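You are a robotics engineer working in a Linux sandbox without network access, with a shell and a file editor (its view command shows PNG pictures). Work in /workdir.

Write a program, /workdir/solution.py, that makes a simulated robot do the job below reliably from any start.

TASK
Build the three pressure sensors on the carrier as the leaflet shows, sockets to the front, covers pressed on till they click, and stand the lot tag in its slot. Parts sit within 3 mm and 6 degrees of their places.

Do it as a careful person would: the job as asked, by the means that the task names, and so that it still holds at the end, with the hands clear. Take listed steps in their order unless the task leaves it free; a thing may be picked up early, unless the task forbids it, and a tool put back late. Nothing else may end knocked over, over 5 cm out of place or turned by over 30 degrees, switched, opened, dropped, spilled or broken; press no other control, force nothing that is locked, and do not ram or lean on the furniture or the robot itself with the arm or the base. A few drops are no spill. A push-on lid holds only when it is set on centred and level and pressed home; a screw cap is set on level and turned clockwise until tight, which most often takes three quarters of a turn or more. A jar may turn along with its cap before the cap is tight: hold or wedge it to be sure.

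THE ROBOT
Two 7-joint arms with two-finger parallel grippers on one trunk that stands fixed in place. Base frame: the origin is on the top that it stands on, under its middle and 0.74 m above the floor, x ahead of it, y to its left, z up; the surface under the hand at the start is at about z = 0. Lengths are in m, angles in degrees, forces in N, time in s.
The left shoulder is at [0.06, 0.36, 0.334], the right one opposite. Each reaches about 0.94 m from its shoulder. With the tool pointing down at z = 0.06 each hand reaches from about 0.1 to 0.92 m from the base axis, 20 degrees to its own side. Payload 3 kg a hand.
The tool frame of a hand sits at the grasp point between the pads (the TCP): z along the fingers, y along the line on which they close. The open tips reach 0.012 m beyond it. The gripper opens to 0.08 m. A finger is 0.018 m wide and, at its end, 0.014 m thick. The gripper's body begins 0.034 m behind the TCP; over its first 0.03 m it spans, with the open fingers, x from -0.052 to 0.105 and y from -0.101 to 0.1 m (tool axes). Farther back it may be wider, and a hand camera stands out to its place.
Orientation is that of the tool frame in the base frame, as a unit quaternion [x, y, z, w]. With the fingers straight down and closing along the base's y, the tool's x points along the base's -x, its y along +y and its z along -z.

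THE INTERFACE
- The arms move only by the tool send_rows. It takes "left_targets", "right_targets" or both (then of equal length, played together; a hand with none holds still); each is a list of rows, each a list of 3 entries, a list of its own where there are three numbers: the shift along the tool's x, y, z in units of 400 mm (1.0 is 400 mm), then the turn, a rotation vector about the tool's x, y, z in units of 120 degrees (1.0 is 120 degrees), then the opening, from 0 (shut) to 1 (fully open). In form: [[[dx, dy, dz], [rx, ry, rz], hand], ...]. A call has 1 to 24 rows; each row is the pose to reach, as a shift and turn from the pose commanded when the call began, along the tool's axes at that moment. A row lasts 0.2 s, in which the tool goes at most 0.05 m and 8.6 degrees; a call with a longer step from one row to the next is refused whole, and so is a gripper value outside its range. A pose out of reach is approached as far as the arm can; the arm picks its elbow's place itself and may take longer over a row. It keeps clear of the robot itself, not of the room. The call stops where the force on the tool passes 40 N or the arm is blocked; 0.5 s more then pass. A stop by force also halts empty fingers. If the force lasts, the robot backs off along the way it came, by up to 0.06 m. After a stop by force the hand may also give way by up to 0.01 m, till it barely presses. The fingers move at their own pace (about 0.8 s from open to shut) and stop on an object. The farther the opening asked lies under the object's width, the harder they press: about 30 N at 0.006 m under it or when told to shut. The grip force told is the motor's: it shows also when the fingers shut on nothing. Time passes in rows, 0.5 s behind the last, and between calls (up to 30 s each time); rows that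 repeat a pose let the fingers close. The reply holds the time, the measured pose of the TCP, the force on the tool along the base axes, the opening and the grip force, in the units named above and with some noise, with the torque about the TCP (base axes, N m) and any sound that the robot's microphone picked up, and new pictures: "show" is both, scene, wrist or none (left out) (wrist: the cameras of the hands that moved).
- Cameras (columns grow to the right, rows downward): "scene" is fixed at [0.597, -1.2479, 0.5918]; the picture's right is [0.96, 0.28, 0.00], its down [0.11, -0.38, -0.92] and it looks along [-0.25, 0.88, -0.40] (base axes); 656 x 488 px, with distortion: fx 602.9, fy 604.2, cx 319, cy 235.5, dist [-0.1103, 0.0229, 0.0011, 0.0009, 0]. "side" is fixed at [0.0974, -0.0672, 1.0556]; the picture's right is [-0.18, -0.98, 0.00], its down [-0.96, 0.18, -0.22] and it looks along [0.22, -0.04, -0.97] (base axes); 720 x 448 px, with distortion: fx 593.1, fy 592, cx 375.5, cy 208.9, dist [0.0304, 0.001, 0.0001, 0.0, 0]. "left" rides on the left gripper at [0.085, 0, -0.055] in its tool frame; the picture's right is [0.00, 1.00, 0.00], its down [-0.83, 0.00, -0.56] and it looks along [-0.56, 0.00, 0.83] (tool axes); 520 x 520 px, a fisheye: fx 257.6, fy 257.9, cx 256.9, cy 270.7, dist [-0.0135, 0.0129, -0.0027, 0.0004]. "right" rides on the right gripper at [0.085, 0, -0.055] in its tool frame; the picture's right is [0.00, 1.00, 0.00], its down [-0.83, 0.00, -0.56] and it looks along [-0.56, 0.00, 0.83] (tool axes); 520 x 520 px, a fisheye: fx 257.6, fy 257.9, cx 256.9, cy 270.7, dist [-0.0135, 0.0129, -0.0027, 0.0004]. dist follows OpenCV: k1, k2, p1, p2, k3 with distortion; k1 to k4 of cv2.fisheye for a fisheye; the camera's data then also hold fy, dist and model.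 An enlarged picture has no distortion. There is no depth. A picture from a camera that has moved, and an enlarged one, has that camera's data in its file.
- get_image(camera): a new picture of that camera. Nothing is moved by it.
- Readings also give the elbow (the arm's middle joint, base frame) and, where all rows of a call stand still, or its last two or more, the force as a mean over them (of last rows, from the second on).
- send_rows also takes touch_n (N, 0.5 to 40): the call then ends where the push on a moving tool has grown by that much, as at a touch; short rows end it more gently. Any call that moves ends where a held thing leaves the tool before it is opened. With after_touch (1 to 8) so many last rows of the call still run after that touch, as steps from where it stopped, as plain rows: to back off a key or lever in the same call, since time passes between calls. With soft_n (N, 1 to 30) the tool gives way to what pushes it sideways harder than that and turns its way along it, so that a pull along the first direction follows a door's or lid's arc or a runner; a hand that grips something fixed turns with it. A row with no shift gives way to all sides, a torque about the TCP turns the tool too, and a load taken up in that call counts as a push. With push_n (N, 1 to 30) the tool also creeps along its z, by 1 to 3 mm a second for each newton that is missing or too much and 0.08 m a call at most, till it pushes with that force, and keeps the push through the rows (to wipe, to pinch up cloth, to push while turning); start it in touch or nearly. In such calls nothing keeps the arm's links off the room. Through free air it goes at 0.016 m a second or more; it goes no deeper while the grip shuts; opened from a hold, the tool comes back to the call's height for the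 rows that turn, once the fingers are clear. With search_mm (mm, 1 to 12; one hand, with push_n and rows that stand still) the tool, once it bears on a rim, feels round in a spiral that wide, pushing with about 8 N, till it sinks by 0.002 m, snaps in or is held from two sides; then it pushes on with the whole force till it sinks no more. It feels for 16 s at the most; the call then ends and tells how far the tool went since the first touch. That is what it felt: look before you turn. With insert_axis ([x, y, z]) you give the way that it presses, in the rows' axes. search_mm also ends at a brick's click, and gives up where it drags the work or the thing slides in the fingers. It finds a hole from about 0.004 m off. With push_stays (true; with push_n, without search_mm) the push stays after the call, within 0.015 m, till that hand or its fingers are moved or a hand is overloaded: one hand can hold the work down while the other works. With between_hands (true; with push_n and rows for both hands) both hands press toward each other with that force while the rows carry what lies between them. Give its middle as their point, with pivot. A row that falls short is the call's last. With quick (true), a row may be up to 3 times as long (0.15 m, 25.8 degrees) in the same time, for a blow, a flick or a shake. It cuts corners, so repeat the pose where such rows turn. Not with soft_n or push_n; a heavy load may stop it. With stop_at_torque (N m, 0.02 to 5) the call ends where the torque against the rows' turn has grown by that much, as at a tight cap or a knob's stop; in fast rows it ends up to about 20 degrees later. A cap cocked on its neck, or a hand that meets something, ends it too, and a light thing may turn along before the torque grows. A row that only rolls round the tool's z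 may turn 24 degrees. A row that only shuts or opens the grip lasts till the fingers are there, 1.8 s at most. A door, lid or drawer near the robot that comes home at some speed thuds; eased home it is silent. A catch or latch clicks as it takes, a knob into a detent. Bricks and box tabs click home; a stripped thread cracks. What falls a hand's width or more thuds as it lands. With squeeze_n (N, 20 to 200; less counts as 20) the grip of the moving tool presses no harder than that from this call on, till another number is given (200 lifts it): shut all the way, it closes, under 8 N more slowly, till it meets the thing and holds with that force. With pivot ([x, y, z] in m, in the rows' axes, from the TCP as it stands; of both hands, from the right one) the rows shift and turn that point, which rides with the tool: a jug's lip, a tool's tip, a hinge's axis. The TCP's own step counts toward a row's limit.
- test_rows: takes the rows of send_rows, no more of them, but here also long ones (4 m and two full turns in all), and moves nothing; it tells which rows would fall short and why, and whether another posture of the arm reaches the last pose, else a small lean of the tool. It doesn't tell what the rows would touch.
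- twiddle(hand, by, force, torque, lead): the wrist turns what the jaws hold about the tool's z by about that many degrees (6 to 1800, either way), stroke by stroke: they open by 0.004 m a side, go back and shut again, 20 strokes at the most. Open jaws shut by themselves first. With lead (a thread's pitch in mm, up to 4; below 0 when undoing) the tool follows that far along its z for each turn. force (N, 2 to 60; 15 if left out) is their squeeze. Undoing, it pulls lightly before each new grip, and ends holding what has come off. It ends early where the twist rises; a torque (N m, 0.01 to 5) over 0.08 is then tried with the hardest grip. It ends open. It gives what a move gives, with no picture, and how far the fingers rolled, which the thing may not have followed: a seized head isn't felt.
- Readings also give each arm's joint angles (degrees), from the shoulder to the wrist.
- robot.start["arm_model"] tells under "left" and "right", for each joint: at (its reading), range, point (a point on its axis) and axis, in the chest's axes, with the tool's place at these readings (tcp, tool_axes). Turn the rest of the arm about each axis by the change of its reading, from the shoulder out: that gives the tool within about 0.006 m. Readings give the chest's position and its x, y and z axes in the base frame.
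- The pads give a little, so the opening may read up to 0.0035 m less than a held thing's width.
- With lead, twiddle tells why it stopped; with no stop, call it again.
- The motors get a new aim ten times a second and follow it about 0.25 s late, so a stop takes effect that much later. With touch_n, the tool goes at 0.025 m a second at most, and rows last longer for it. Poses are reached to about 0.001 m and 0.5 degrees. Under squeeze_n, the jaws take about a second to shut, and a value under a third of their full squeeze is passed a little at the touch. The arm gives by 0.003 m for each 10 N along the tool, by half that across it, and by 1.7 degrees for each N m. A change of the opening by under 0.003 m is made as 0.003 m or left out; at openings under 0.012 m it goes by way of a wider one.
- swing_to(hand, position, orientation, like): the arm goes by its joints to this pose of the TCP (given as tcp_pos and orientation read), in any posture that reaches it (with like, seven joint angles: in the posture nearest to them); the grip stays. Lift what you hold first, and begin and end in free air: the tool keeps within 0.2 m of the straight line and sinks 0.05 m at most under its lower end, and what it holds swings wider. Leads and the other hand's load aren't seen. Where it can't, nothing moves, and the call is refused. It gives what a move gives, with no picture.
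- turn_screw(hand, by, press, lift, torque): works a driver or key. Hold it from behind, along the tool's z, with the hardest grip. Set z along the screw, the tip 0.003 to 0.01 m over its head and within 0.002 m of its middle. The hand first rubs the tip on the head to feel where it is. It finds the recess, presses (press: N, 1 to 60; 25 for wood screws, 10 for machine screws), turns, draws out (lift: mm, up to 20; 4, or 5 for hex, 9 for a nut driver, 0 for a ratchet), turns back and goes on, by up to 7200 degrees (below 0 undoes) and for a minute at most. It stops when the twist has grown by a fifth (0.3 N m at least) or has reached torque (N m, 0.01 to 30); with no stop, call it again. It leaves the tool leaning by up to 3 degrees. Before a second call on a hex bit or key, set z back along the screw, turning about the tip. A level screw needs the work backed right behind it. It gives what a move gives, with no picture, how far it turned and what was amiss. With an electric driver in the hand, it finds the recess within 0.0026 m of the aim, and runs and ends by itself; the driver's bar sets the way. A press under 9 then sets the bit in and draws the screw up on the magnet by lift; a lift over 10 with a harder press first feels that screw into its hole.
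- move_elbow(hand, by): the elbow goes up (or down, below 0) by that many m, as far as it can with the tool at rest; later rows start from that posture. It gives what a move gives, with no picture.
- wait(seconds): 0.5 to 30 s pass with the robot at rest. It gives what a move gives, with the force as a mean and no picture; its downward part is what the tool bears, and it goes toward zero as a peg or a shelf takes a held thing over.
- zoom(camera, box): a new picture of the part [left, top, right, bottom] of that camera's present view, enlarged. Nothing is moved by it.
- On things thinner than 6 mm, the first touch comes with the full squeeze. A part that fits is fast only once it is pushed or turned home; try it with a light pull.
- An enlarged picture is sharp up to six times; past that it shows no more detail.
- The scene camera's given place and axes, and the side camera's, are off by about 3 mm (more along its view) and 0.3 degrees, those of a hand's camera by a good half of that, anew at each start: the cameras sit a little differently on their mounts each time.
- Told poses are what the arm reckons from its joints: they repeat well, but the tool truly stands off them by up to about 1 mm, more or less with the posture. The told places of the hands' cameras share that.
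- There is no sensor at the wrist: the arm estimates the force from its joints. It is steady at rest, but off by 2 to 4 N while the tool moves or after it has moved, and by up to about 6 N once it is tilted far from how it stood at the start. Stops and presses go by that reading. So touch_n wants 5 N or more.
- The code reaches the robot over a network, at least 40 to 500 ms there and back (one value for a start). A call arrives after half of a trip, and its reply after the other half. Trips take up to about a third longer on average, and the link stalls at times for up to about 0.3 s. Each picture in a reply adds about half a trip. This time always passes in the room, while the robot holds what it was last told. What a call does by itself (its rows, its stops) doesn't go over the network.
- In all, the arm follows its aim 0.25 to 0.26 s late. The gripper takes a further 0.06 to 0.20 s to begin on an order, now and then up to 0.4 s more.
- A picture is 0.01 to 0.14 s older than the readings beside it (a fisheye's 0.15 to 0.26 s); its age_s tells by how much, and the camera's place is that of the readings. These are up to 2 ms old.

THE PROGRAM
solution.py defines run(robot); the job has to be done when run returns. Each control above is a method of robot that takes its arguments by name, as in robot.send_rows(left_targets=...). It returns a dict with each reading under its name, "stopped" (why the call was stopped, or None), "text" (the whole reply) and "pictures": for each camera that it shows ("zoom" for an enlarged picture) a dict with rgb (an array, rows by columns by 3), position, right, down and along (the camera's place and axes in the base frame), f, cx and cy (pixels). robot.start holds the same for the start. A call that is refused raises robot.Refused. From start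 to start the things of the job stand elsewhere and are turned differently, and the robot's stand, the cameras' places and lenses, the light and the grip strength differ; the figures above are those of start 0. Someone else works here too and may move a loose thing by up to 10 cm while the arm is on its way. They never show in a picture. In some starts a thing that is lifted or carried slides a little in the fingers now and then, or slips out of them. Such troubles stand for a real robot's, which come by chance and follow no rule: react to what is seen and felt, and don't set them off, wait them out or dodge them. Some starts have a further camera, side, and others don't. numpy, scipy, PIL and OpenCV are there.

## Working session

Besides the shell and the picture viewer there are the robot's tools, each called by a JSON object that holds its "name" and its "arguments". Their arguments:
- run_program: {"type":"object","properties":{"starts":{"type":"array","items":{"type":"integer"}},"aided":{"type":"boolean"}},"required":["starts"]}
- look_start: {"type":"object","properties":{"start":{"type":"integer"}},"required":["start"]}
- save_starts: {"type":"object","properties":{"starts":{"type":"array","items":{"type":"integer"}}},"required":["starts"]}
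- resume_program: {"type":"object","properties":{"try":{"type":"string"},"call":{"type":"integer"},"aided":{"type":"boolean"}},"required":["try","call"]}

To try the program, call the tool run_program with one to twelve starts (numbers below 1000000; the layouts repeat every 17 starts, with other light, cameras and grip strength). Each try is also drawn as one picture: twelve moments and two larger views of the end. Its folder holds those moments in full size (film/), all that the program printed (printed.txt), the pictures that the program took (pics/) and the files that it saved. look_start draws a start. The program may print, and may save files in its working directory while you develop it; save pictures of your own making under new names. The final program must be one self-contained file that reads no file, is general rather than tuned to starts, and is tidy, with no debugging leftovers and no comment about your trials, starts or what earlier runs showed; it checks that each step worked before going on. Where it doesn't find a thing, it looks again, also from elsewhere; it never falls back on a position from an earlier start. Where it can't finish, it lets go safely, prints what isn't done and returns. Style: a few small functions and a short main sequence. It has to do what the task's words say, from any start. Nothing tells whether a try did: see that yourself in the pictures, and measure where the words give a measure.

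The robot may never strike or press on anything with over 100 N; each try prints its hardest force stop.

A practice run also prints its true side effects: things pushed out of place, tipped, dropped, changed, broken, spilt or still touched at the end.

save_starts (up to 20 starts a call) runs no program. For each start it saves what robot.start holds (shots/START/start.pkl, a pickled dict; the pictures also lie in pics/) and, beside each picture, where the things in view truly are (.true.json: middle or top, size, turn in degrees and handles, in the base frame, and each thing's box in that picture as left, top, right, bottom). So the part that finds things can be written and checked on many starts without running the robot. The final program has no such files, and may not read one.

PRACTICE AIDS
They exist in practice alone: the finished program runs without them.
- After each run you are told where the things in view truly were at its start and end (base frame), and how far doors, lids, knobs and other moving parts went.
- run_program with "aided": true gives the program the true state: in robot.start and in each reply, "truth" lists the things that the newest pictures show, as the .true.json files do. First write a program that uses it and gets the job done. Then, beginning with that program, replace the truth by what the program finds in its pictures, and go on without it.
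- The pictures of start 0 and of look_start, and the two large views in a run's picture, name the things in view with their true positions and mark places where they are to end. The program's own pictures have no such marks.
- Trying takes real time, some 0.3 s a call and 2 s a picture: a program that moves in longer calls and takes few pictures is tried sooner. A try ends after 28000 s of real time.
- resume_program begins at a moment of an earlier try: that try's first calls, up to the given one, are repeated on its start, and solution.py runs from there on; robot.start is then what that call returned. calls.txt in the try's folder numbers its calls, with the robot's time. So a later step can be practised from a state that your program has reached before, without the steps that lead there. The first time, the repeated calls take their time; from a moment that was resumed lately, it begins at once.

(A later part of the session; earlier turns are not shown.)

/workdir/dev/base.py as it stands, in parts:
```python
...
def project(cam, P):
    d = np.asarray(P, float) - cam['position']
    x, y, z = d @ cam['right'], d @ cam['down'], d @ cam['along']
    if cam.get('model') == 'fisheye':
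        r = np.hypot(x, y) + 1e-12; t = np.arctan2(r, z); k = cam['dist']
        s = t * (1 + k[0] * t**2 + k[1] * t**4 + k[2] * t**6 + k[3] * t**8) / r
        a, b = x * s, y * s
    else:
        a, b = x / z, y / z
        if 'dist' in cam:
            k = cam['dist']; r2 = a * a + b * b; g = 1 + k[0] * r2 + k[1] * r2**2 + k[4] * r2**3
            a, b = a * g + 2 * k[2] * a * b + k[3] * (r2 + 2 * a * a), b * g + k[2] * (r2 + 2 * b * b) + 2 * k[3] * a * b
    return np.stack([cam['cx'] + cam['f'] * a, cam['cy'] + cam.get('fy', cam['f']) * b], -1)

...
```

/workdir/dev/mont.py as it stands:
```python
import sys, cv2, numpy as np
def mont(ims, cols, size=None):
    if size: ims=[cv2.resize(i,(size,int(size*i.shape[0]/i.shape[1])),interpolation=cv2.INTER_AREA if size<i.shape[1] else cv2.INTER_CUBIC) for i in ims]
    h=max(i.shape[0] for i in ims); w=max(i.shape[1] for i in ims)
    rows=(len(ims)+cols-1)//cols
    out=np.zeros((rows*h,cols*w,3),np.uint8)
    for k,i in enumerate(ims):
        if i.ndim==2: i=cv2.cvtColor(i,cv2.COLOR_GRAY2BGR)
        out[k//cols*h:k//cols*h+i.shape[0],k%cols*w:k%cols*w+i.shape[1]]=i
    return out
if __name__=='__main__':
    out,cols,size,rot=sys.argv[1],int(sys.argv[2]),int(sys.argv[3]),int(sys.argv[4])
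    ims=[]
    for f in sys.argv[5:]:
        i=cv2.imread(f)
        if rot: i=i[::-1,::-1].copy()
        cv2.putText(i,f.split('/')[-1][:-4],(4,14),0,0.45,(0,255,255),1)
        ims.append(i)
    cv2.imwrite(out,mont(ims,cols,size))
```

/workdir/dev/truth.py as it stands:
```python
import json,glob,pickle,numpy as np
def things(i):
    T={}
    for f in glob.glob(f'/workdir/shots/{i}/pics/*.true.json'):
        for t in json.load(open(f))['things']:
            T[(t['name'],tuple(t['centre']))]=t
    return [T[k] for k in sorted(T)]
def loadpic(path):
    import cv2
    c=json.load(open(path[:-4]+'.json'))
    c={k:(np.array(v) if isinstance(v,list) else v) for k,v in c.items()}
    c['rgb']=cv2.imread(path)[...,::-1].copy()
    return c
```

View /workdir/v/a.png

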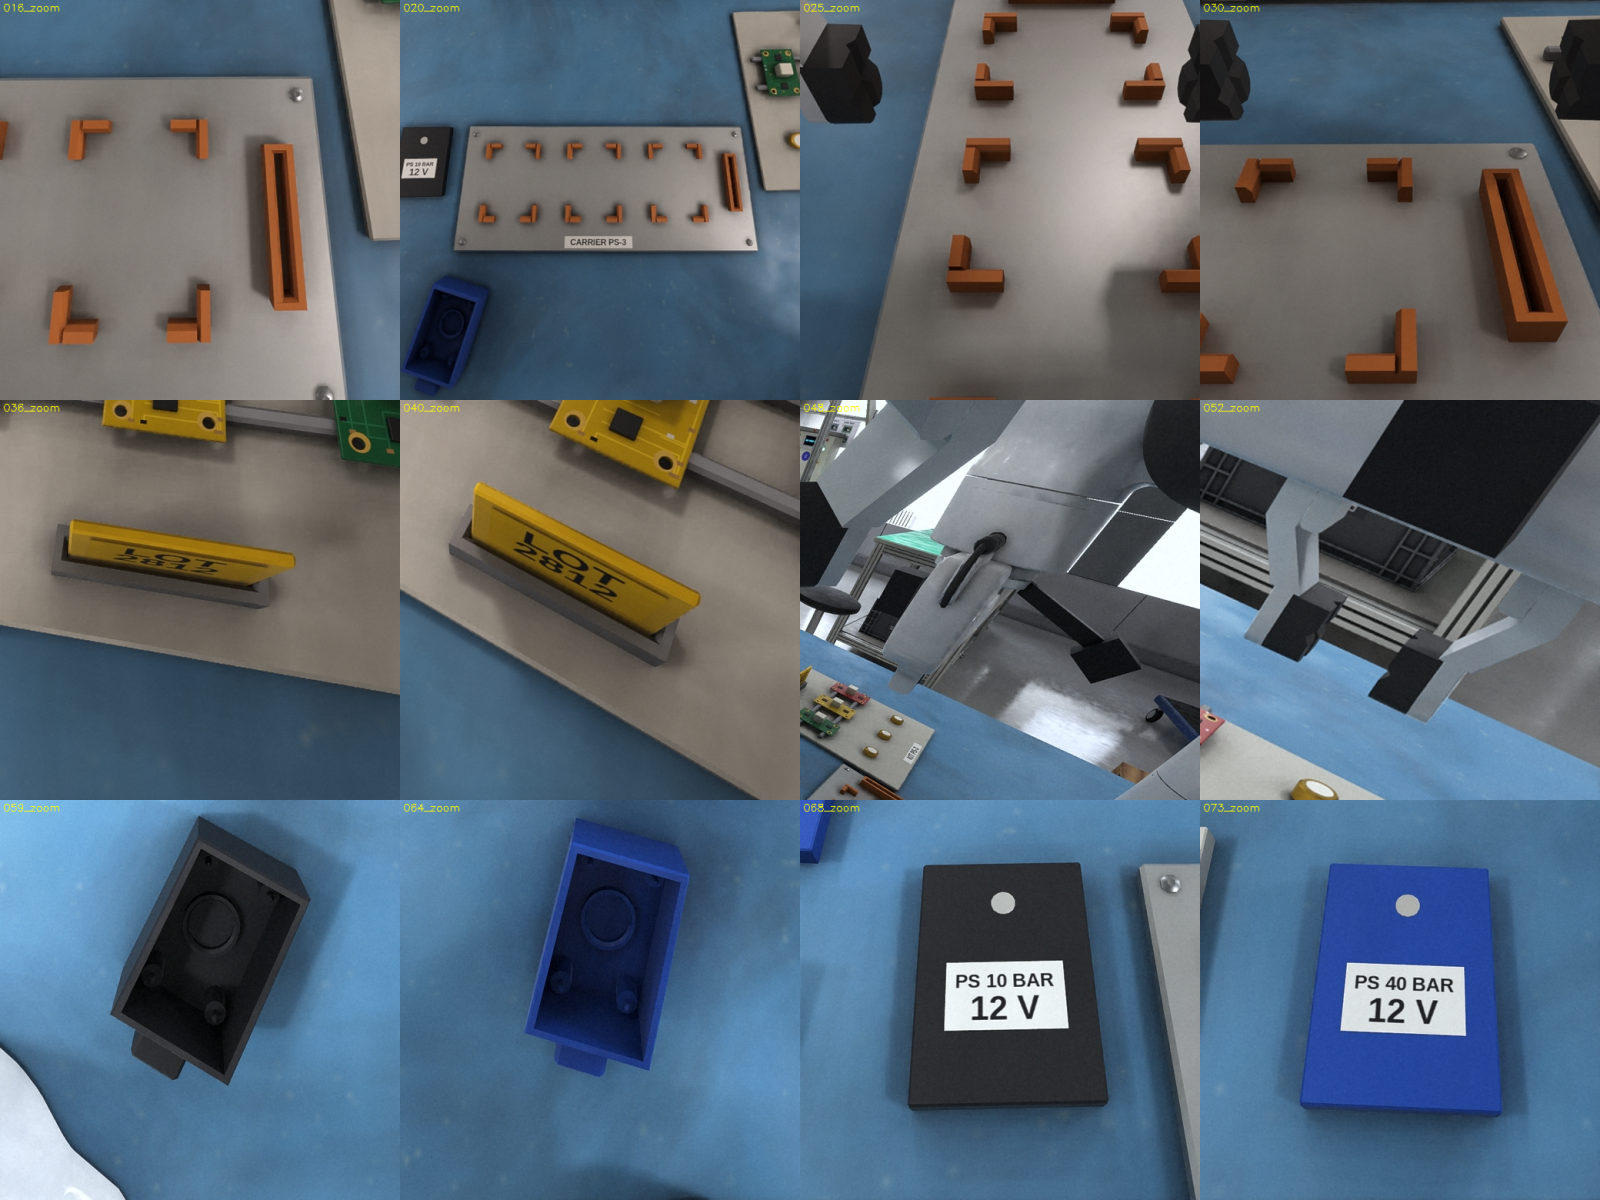

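```bash
cd /workdir; cat > dev/meas.py <<'EOF'
import sys; sys.path.insert(0,'/workdir/dev')
from truth import *
from base import *
from mont import mont
def ortho(cam, c, yaw, z, hx, hy, res, grid=5, gain=1):
    # picture up = part's +x (back), picture left = part's +y
    X, Y = np.meshgrid(np.arange(hx, -hx, -res), np.arange(hy, -hy, -res), indexing='ij')
    a = np.radians(yaw)
    P = np.stack([c[0] + X*np.cos(a) - Y*np.sin(a), c[1] + X*np.sin(a) + Y*np.cos(a), z + 0*X], -1)/1000
    uv = project(cam, P).astype(np.float32)
    im = cv2.remap(cam['rgb'], uv[..., 0], uv[..., 1], cv2.INTER_CUBIC)[..., ::-1]
    im = (255*(im/255.)**(1/gain)).astype(np.uint8).copy()
    ov = im.copy()
    for g in np.arange(-200, 201, grid):
        cv2.line(ov, (0, int(round((hx-g)/res))), (im.shape[1], int(round((hx-g)/res))), (0,255,255) if g%(2*grid)==0 else (255,255,255), 1)
        cv2.line(ov, (int(round((hy-g)/res)), 0), (int(round((hy-g)/res)), im.shape[0]), (0,255,255) if g%(2*grid)==0 else (255,255,255), 1)
    im = cv2.addWeighted(im, .75, ov, .25, 0)
    for g in np.arange(-200, 201, 2*grid):
        cv2.putText(im, str(g), (0, int((hx-g)/res)), 0, .35, (0,255,255)); cv2.putText(im, str(g), (int((hy-g)/res), 10), 0, .35, (0,255,255))
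    return im
def ray(cam, u, v, flip=True):
    if flip: u, v = 519-u, 519-v
    d = cam['along'] + cam['right']*(u-cam['cx'])/cam['f'] + cam['down']*(v-cam['cy'])/cam['f']
    return cam['position'], d/np.linalg.norm(d)
def onz(cam, u, v, z):
    o, d = ray(cam, u, v); return (o + d*(z/1000-o[2])/d[2])*1000
def tri(*obs):
    A = np.zeros((3,3)); b = np.zeros(3)
    for cam, u, v in obs:
        o, d = ray(cam, u, v); M = np.eye(3)-np.outer(d,d); A += M; b += M@o
    return np.linalg.solve(A,b)*1000
EOF
python3 - <<'EOF'
import sys; sys.path.insert(0,'dev')
from meas import *
c=loadpic('runs/006_start0/pics/020_zoom.png')
s=1.3
P=[onz(c,u*s,v*s,6) for u,v in ((70.5,126.5),(340.5,127.5),(358,250.5),(54,250))]
print(np.round(P,1)); print(np.mean(P,0), [np.linalg.norm(P[i]-P[i-1]) for i in range(4)])
ctr=np.mean(P,0)
c2=loadpic('runs/006_start0/pics/016_zoom.png')
c3=loadpic('runs/006_start0/pics/030_zoom.png')
a=ortho(c,ctr,0,12,70,165,0.22)
b=ortho(c2,ctr+[0,-100,0],0,12,65,60,0.16); d=ortho(c3,ctr+[0,-100,0],0,12,65,60,0.16)
cv2.imwrite('v/a.png',np.vstack([a,np.hstack([b,d])]))
EOF
```

```text
[[ 345.5   38.9    6. ]
 [ 344.4 -276.3    6. ]
 [ 218.3 -275.6    6. ]
 [ 218.9   39.     6. ]]
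[ 281.79369096 -118.50872688    6.        ] [np.float64(126.62052472699337), np.float64(315.1286740031083), np.float64(126.08176345355467), np.float64(314.6652617583003)]
```

View /workdir/v/a.png

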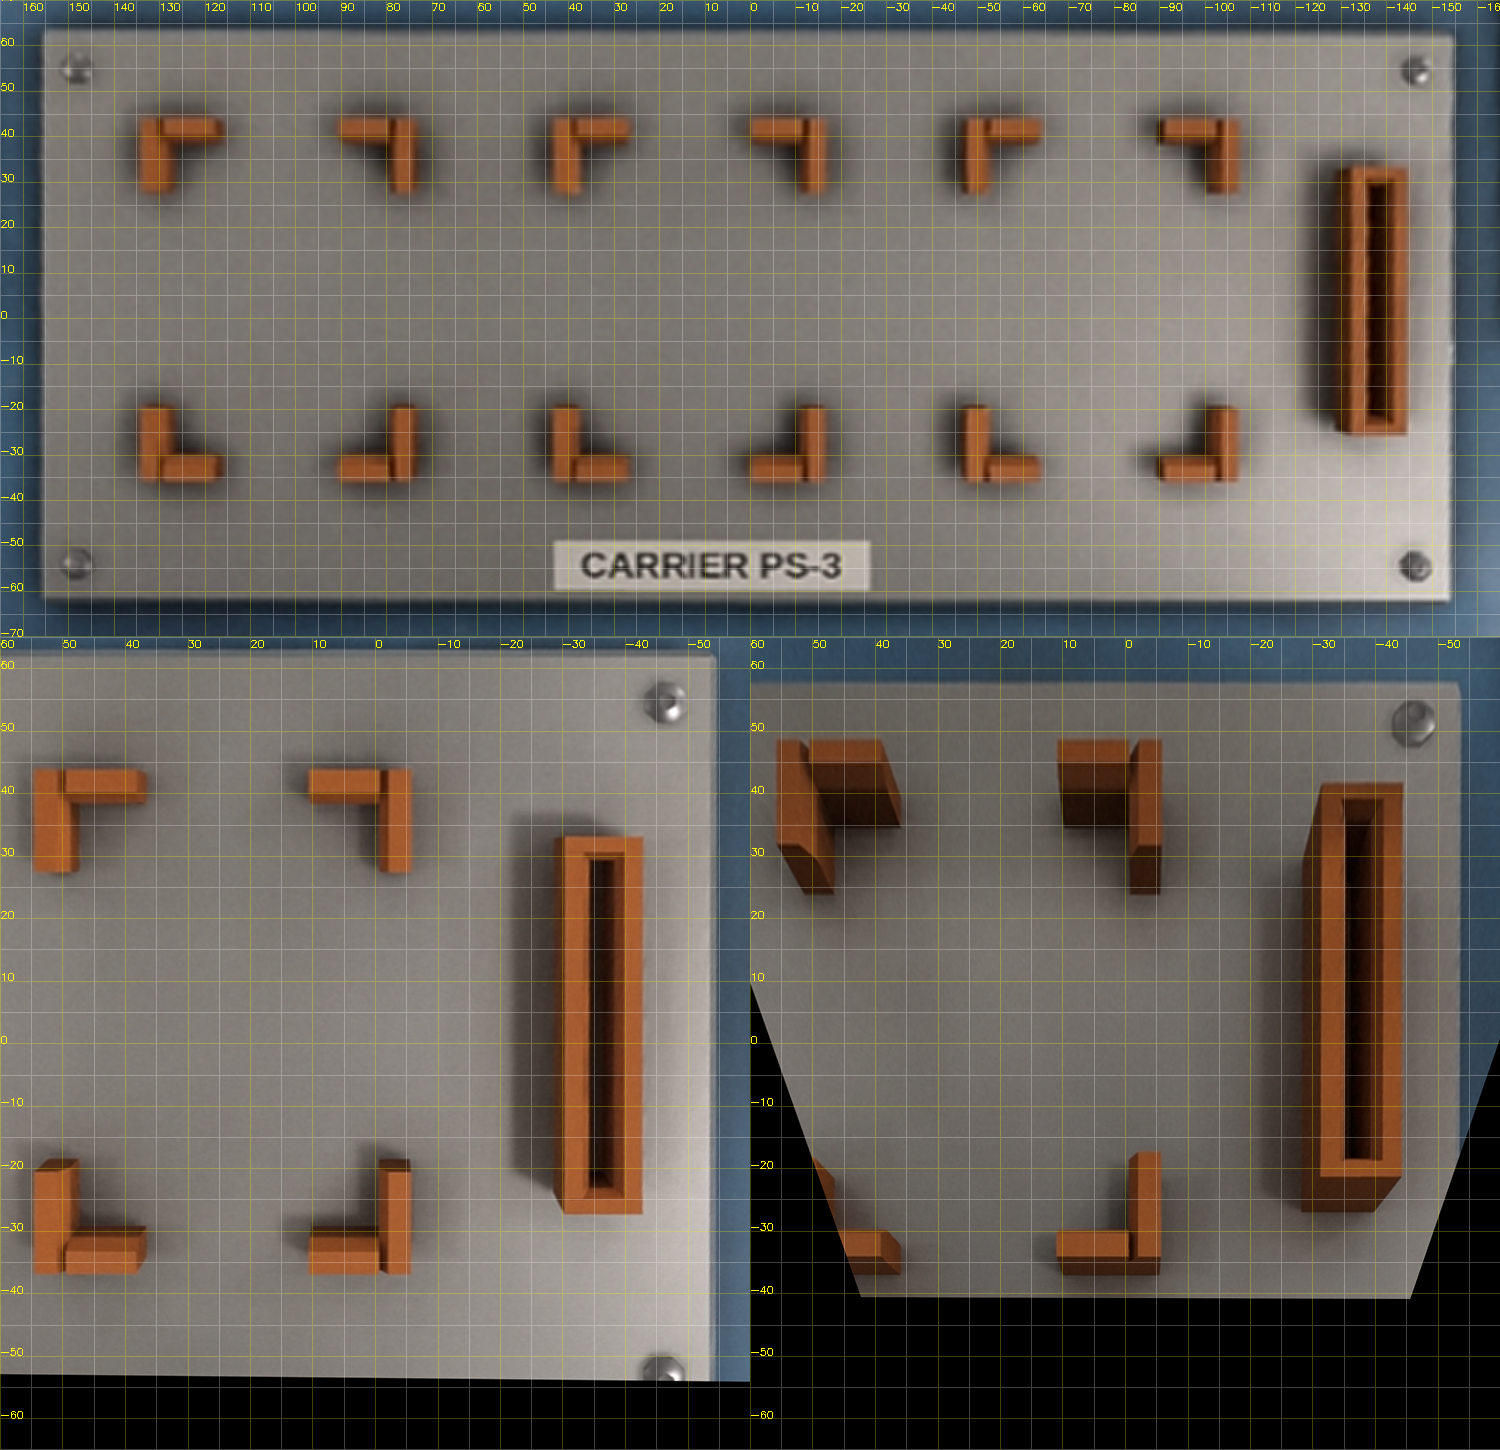

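```bash
cd /workdir; cat > dev/bundle.py <<'EOF'
"""Offline: fit part dimensions to edges seen in several pictures."""
import sys; sys.path.insert(0,'/workdir/dev')
from truth import *
from base import project
from mont import mont
import cv2
from scipy.spatial.transform import Rotation as Rot
from scipy.optimize import least_squares
from scipy.ndimage import map_coordinates

def pose(v):
    T=np.eye(4); T[:3,:3]=Rot.from_euler('ZYX',[v[3],v[4],v[5]],degrees=True).as_matrix(); T[:3,3]=v[:3]; return T
def app(T,P): return P@T[:3,:3].T+T[:3,3]
def line(a,b,n):
    a,b=np.array(a,float),np.array(b,float); t=np.linspace(0.04,.96,n+1)[:,None]; P=a+(b-a)*t
    return np.stack([P[:-1],P[1:]],1)
def rect(x0,x1,y0,y1,z,nx=4,ny=4):
    return np.concatenate([line((x0,y0,z),(x1,y0,z),nx),line((x0,y1,z),(x1,y1,z),nx),line((x0,y0,z),(x0,y1,z),ny),line((x1,y0,z),(x1,y1,z),ny)])
def box(x0,x1,y0,y1,z0,z1,nx=4,ny=4,nz=1):
    return np.concatenate([rect(x0,x1,y0,y1,z0,nx,ny),rect(x0,x1,y0,y1,z1,nx,ny)]+[line((x,y,z0),(x,y,z1),nz) for x in (x0,x1) for y in (y0,y1)])
def circ(x,y,z,r,n=20):
    a=np.linspace(0,2*np.pi,n+1); r=r*(1+(np.pi/n)**2/3); P=np.stack([x+r*np.cos(a),y+r*np.sin(a),z+0*a],1)
    return np.stack([P[:-1],P[1:]],1)
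def hidden(P,eye,boxes,e=0.25):
    h=np.zeros(len(P),bool); d=eye-P; d[np.abs(d)<1e-9]=1e-9
    for b in boxes:
        b=np.array(b,float).reshape(3,2); lo=b.min(1)+e; hi=b.max(1)-e
        t0,t1=(lo-P)/d,(hi-P)/d
        h|=np.maximum(np.minimum(t0,t1).max(1),0)<np.minimum(np.maximum(t0,t1).min(1),1)
    return h
def match(cam,S,reach):
    t=np.linspace(.1,.9,5)[:,None]
    uv=project(cam,(S[:,:1]+t*(S[:,1:]-S[:,:1]))/1000)
    d=uv[:,-1]-uv[:,0]; L=np.linalg.norm(d,axis=1); n=np.stack([-d[:,1],d[:,0]],1)/(L[:,None]+1e-9)
    px=cam['f']/np.abs((S.mean(1)/1000-cam['position'])@cam['along'])/1000
    K=int(np.median(px)*reach*2)+3; s=np.arange(-K,K+1)
    q=uv[:,:,None]+s[:,None]*n[:,None,None]
    if 'tone' not in cam: cam['tone']=cv2.GaussianBlur(np.log(cam['rgb'].astype(np.float32)+15),(0,0),.8)
    prof=np.stack([map_coordinates(cam['tone'][...,c],[q[...,1],q[...,0]],order=1,mode='nearest') for c in range(3)],-1).mean(1)
    g=np.linalg.norm(prof[:,2:]-prof[:,:-2],axis=2); s=s[1:-1]
    pk=(g[:,1:-1]>=g[:,2:])&(g[:,1:-1]>=g[:,:-2])
    k=(g[:,1:-1]*pk*np.exp(-.5*(s[1:-1]/(reach*px[:,None]))**2)).argmax(1)+1; i=np.arange(len(k))
    a,b,c=g[i,k-1],g[i,k],g[i,k+1]; off=s[k]+np.clip(.5*(a-c)/(a-2*b+c-1e-9),-.5,.5)
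    mid=project(cam,S.mean(1)/1000)
    ok=(uv>4).all((1,2))&(uv<515).all((1,2))&(L>3)&(b>.04)
    return mid+off[:,None]*n,n,px,ok,b
def solve(build,g0,fixed,files,poses,sig=(3,3,2,2,.25,.25),reaches=(2,1.5,1,.7,.5,.4,.4),out='v/a.png',cols=3,size=520,gain=1):
    cams=[loadpic(f) if isinstance(f,str) else f for f in files]; g=dict(g0); free=[k for k in g if k not in fixed]
    P0=np.array([list(p)+[0]*(6-len(p)) for p in poses],float); P=P0.copy()
    for it,reach in enumerate(reaches):
        S,B=build(**g); M=[]
        for c,p in zip(cams,P):
            T=pose(p); eye=app(np.linalg.inv(T),c['position']*1000)
            tg,n,px,ok,b=match(c,app(T,S),reach)
            ok&=~hidden(S[:,0]*.8+S[:,1]*.2,eye,B)&~hidden(S[:,0]*.2+S[:,1]*.8,eye,B)
            M.append((tg,n,px,ok,b))
        def res(x):
            gg=dict(g); gg.update(zip(free,x[:len(free)])); S,_=build(**gg); Q=x[len(free):].reshape(-1,6); r=[]
            for c,p,(tg,n,px,ok,b) in zip(cams,Q,M):
                e=((project(c,app(pose(p),S.mean(1))/1000)-tg)*n).sum(1)/px
                e=e[ok]/(reach*.3); r.append(np.sign(e)*np.sqrt(np.log1p(e*e))*np.sqrt(b[ok]/(b[ok]+.15)))
            return np.concatenate(r+[((Q-P0)/sig).ravel(),(x[:len(free)]-[g0[k] for k in free])/(2 if it else .05)])
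        x=least_squares(res,np.r_[[g[k] for k in free],P.ravel()],max_nfev=15).x
        g.update(zip(free,x[:len(free)])); P=x[len(free):].reshape(-1,6)
    print({k:round(float(v),2) for k,v in g.items()}); print(np.round(P,2))
    S,B=build(**g); ims=[]
    for c,p,m in zip(cams,P,M):
        im=cv2.resize((255*(c['rgb'][...,::-1]/255.)**(1/gain)).astype(np.uint8),None,fx=2,fy=2,interpolation=cv2.INTER_CUBIC)
        for a,b in (project(c,app(pose(p),S[m[3]])/1000)*2+.5)*16:
            cv2.line(im,tuple((a*.75+b*.25).astype(int)),tuple((a*.25+b*.75).astype(int)),(0,255,0),1,cv2.LINE_AA,4)
        ims.append(im[::-1,::-1])
    cv2.imwrite(out,mont(ims,cols,size))
    return g,P
EOF
python3 - <<'EOF'
import sys; sys.path.insert(0,'dev')
from bundle import *
import glob
def carrier(px,py,pz,nx,ny,pitch,ox,oy,h,w,lx,ly,sy,sx,slx,sly,sh,six,siy,ch):
    S=[box(-px,px,-py,py,0,pz,8,20)]; B=[(-px,px,-py,py,0,pz)]
    for k in (1,0,-1):
        cy=ny+k*pitch
        for a in (1,-1):
            for b in (1,-1):
                X=lambda v:nx+a*v; Y=lambda v:cy+b*v
                O=[(ox,oy),(ox-lx,oy),(ox-lx,oy-w),(ox-w,oy-w),(ox-w,oy-ly),(ox,oy-ly)]
                for i in range(6):
                    p,q=O[i],O[(i+1)%6]
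                    S.append(line((X(p[0]),Y(p[1]),pz),(X(q[0]),Y(q[1]),pz),1))
                    if i in (0,5): S.append(line((X(p[0]),Y(p[1]),h),(X(q[0]),Y(q[1]),h),2))
                    if i in (0,1,5): S.append(line((X(p[0]),Y(p[1]),pz),(X(p[0]),Y(p[1]),h),1))
                S.append(line((X(ox-lx),Y(oy),h),(X(ox-lx),Y(oy-w+ch),h),1)); S.append(line((X(ox),Y(oy-ly),h),(X(ox-w+ch),Y(oy-ly),h),1))
                S.append(line((X(ox-lx),Y(oy-w+ch),h),(X(ox-w),Y(oy-w+ch),h),1)); S.append(line((X(ox-w+ch),Y(oy-ly),h),(X(ox-w+ch),Y(oy-w),h),1))
                B+=[(X(ox),X(ox-lx),Y(oy),Y(oy-w),pz,h),(X(ox),X(ox-w),Y(oy),Y(oy-ly),pz,h)]
    S+=[box(sx-slx,sx+slx,sy-sly,sy+sly,pz,sh,6,1),rect(sx-six,sx+six,sy-siy,sy+siy,sh,6,1)]; B.append((sx-slx,sx+slx,sy-sly,sy+sly,pz,sh))
    return np.concatenate(S),B
F=sorted(glob.glob('runs/006_start0/pics/*zoom.png'))[:6]+['runs/003_start0/pics/073_zoom.png']
g0=dict(px=63,py=157,pz=6,nx=4,ny=14,pitch=90,ox=39.4,oy=29.4,h=16,w=4.6,lx=16,ly=16,sy=-136,sx=4,slx=29,sly=6,sh=18,six=26.5,siy=3.2,ch=1.2)
solve(carrier,g0,['pitch'],F,[(281.8,-118.5,0,0)]*len(F),cols=4,size=400)
EOF
```

```text
{'px': 63.25, 'py': 156.49, 'pz': 8.3, 'nx': 3.63, 'ny': 12.88, 'pitch': 90.0, 'ox': 39.48, 'oy': 29.51, 'h': 15.28, 'w': 4.95, 'lx': 15.99, 'ly': 15.99, 'sy': -136.12, 'sx': 3.68, 'slx': 28.97, 'sly': 5.96, 'sh': 18.3, 'six': 26.65, 'siy': 2.41, 'ch': 1.42}
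[[ 2.8182e+02 -1.1724e+02  3.8000e-01 -8.0000e-02 -1.8000e-01 -1.0000e-01]
 [ 2.8185e+02 -1.1745e+02  3.0000e-01 -7.0000e-02 -2.1000e-01 -1.1000e-01]
 [ 2.8232e+02 -1.1752e+02 -3.0000e-02 -5.0000e-02 -2.0000e-01 -2.2000e-01]
 [ 2.8225e+02 -1.1804e+02  4.2000e-01 -8.0000e-02 -9.0000e-02  2.0000e-01]
 [ 2.8249e+02 -1.1848e+02  1.8000e-01 -7.0000e-02  5.0000e-02 -1.3000e-01]
 [ 2.8219e+02 -1.1750e+02  4.3000e-01 -1.1000e-01 -5.0000e-02  0.0000e+00]
 [ 2.8212e+02 -1.1712e+02  2.0000e-01 -4.0000e-02  1.3000e-01  1.0000e-01]]
```

View /workdir/v/a.png

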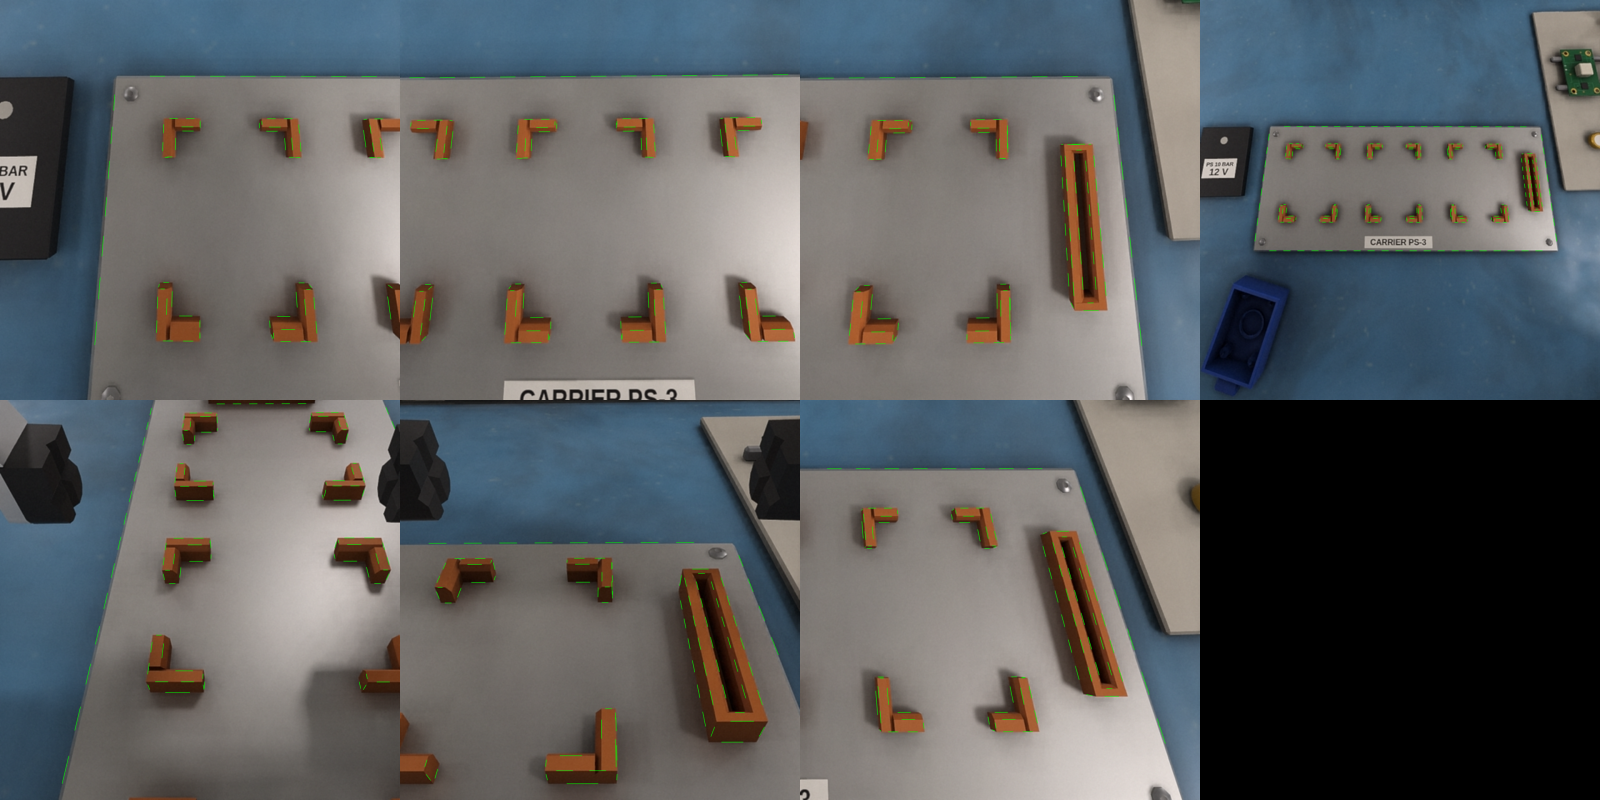

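```bash
cd /workdir; cat > dev/m2.py <<'EOF'
import sys; sys.path.insert(0,'dev')
from bundle import *
np.set_printoptions(suppress=True)
import glob
Z3=sorted(glob.glob('runs/003_start0/pics/*zoom.png')); Z6=sorted(glob.glob('runs/006_start0/pics/*zoom.png'))
def housing(hx,hy,h,ix,iy,sx,sy,s0,s1,ro,ri,rz,rx):
    S=[box(-hx,hx,-hy,hy,0,h,8,6,3),rect(-ix,ix,-iy,iy,h,8,6),box(-sx,-hx,-sy,sy,s0,s1,2,3),circ(rx,0,rz,ro),circ(rx,0,rz,ri)]
    B=[(-hx,hx,-hy,-iy,0,h),(-hx,hx,hy,iy,0,h),(-hx,-ix,-hy,hy,0,h),(hx,ix,-hy,hy,0,h),(-hx,hx,-hy,hy,0,3),(-sx,-hx,-sy,sy,s0,s1)]
    return np.concatenate(S),B
def hp(x,y,a): return (x+7*np.cos(np.radians(a)),y+7*np.sin(np.radians(a)),0,a)
solve(housing,dict(hx=34,hy=24,h=28,ix=31,iy=21,sx=48,sy=10,s0=8,s1=18,ro=12,ri=10,rz=7,rx=0),['h'],Z3[8:11]+Z6[10:12],[hp(271,202,-7)]*3+[hp(161,237,-28),hp(149,34,-15)],sig=(3,3,1,2,.2,.2),gain=1.6,out='v/a.png')
def cover(hx,hy,h,l0,l1,ly,vx,vr):
    return np.concatenate([box(-hx,hx,-hy,hy,0,h,8,6),rect(l0,l1,-ly,ly,h,3,5),circ(vx,0,h,vr,10)]),[(-hx,hx,-hy,hy,0,h)]
solve(cover,dict(hx=37.5,hy=27.5,h=10,l0=-19,l1=3,ly=18,vx=22,vr=4),['h'],Z3[11:14]+Z6[12:14],[(404,280,0,0)]*3+[(306,88,0,1),(388,182,0,-2)],sig=(3,3,1,2,.2,.2),out='v/b.png')
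def board(hx,hy,t,b,h,px,py,pr):
    return np.concatenate([rect(-hx,hx,-hy,hy,t,8,6),box(-b,b,-b,b,t,h,2,2,2)]+[circ(i*px,j*py,t,pr,8) for i in (1,-1) for j in (1,-1)]),[(-b,b,-b,b,t,h)]
solve(board,dict(hx=29.5,hy=19.5,t=1.6,b=7,h=13.6,px=23.5,py=13.5,pr=2),['t'],Z3[14:16],[(411,-404,13,1)]*2,sig=(3,3,1,2,.2,.2),out='v/c.png')
def cell(r,h,w,c):
    return np.concatenate([circ(0,0,h,w),circ(0,0,h-c,r),circ(0,0,c,r)]),[(-6.3,6.3,-6.3,6.3,0,h),(-8,8,-4,4,0,h-c),(-4,4,-8,8,0,h-c)]
solve(cell,dict(r=9,h=9,w=6,c=1),['h'],Z3[16:18],[(332,-476,6,1)]*2,sig=(3,3,.5,.1,.2,.2),out='v/d.png')
def tag(t,w,h,sx,sy,sh):
    return np.concatenate([box(-t,t,-w,w,0,h,1,6,5),box(-sx,sx,-sy,sy,0,sh,1,6,1)]),[(-t,t,-w,w,0,h),(-sx,sx,-sy,sy,0,sh)]
solve(tag,dict(t=1.5,w=25,h=42,sx=6,sy=29,sh=10),[],Z3[18:20]+Z6[6:8],[(478,-402,6,1)]*4,sig=(3,3,1,2,.3,.3),out='v/e.png')
cv2.imwrite('v/a.png',np.vstack([cv2.imread('v/a.png')[:520],cv2.imread('v/c.png')]))
EOF
python3 dev/m2.py
```

```text
{'hx': 33.09, 'hy': 23.72, 'h': 28.0, 'ix': 30.78, 'iy': 20.79, 'sx': 47.77, 'sy': 10.0, 's0': 9.41, 's1': 17.95, 'ro': 11.72, 'ri': 9.05, 'rz': 7.11, 'rx': -0.06}
[[277.66 199.31   0.28  -6.98   0.06  -0.06]
 [276.98 199.94  -1.16  -6.96   0.12  -0.  ]
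 [277.   199.78  -0.1   -6.93   0.2    0.03]
 [167.01 232.37   0.94 -27.59  -0.25  -0.05]
 [155.47  30.1    0.83 -14.92  -0.23   0.03]]
{'hx': 36.87, 'hy': 27.08, 'h': 10.0, 'l0': -17.63, 'l1': 2.39, 'ly': 18.0, 'vx': 22.11, 'vr': 4.01}
[[402.52 278.7   -0.06   0.2   -0.11   0.02]
 [402.84 278.75  -0.13   0.22   0.15   0.  ]
 [402.97 278.21  -0.8   -0.1    0.41   0.06]
 [305.44  86.12   0.19   0.92  -0.14   0.01]
 [386.57 179.98   0.38  -2.43  -0.11  -0.02]]
{'hx': 29.36, 'hy': 19.48, 't': 1.6, 'b': 7.11, 'h': 12.83, 'px': 24.12, 'py': 14.06, 'pr': 2.03}
[[ 412.09 -403.44   12.89    1.44    0.01   -0.  ]
 [ 412.51 -403.45   13.35    1.33    0.11   -0.09]]
{'r': 9.02, 'h': 9.0, 'w': 6.24, 'c': 1.16}
[[ 332.73 -475.52    5.87    1.     -0.04    0.02]
 [ 334.15 -475.4     6.21    1.     -0.02    0.04]]
{'t': 1.51, 'w': 24.64, 'h': 41.65, 'sx': 5.83, 'sy': 29.23, 'sh': 9.95}
[[ 479.86 -401.7     5.8     1.33   -0.12   -0.09]
 [ 479.31 -401.99    6.5     1.27   -0.02   -0.15]
 [ 478.78 -403.75    6.11    1.37    0.03    0.08]
 [ 479.12 -403.22    5.78    1.35   -0.01    0.16]]
```

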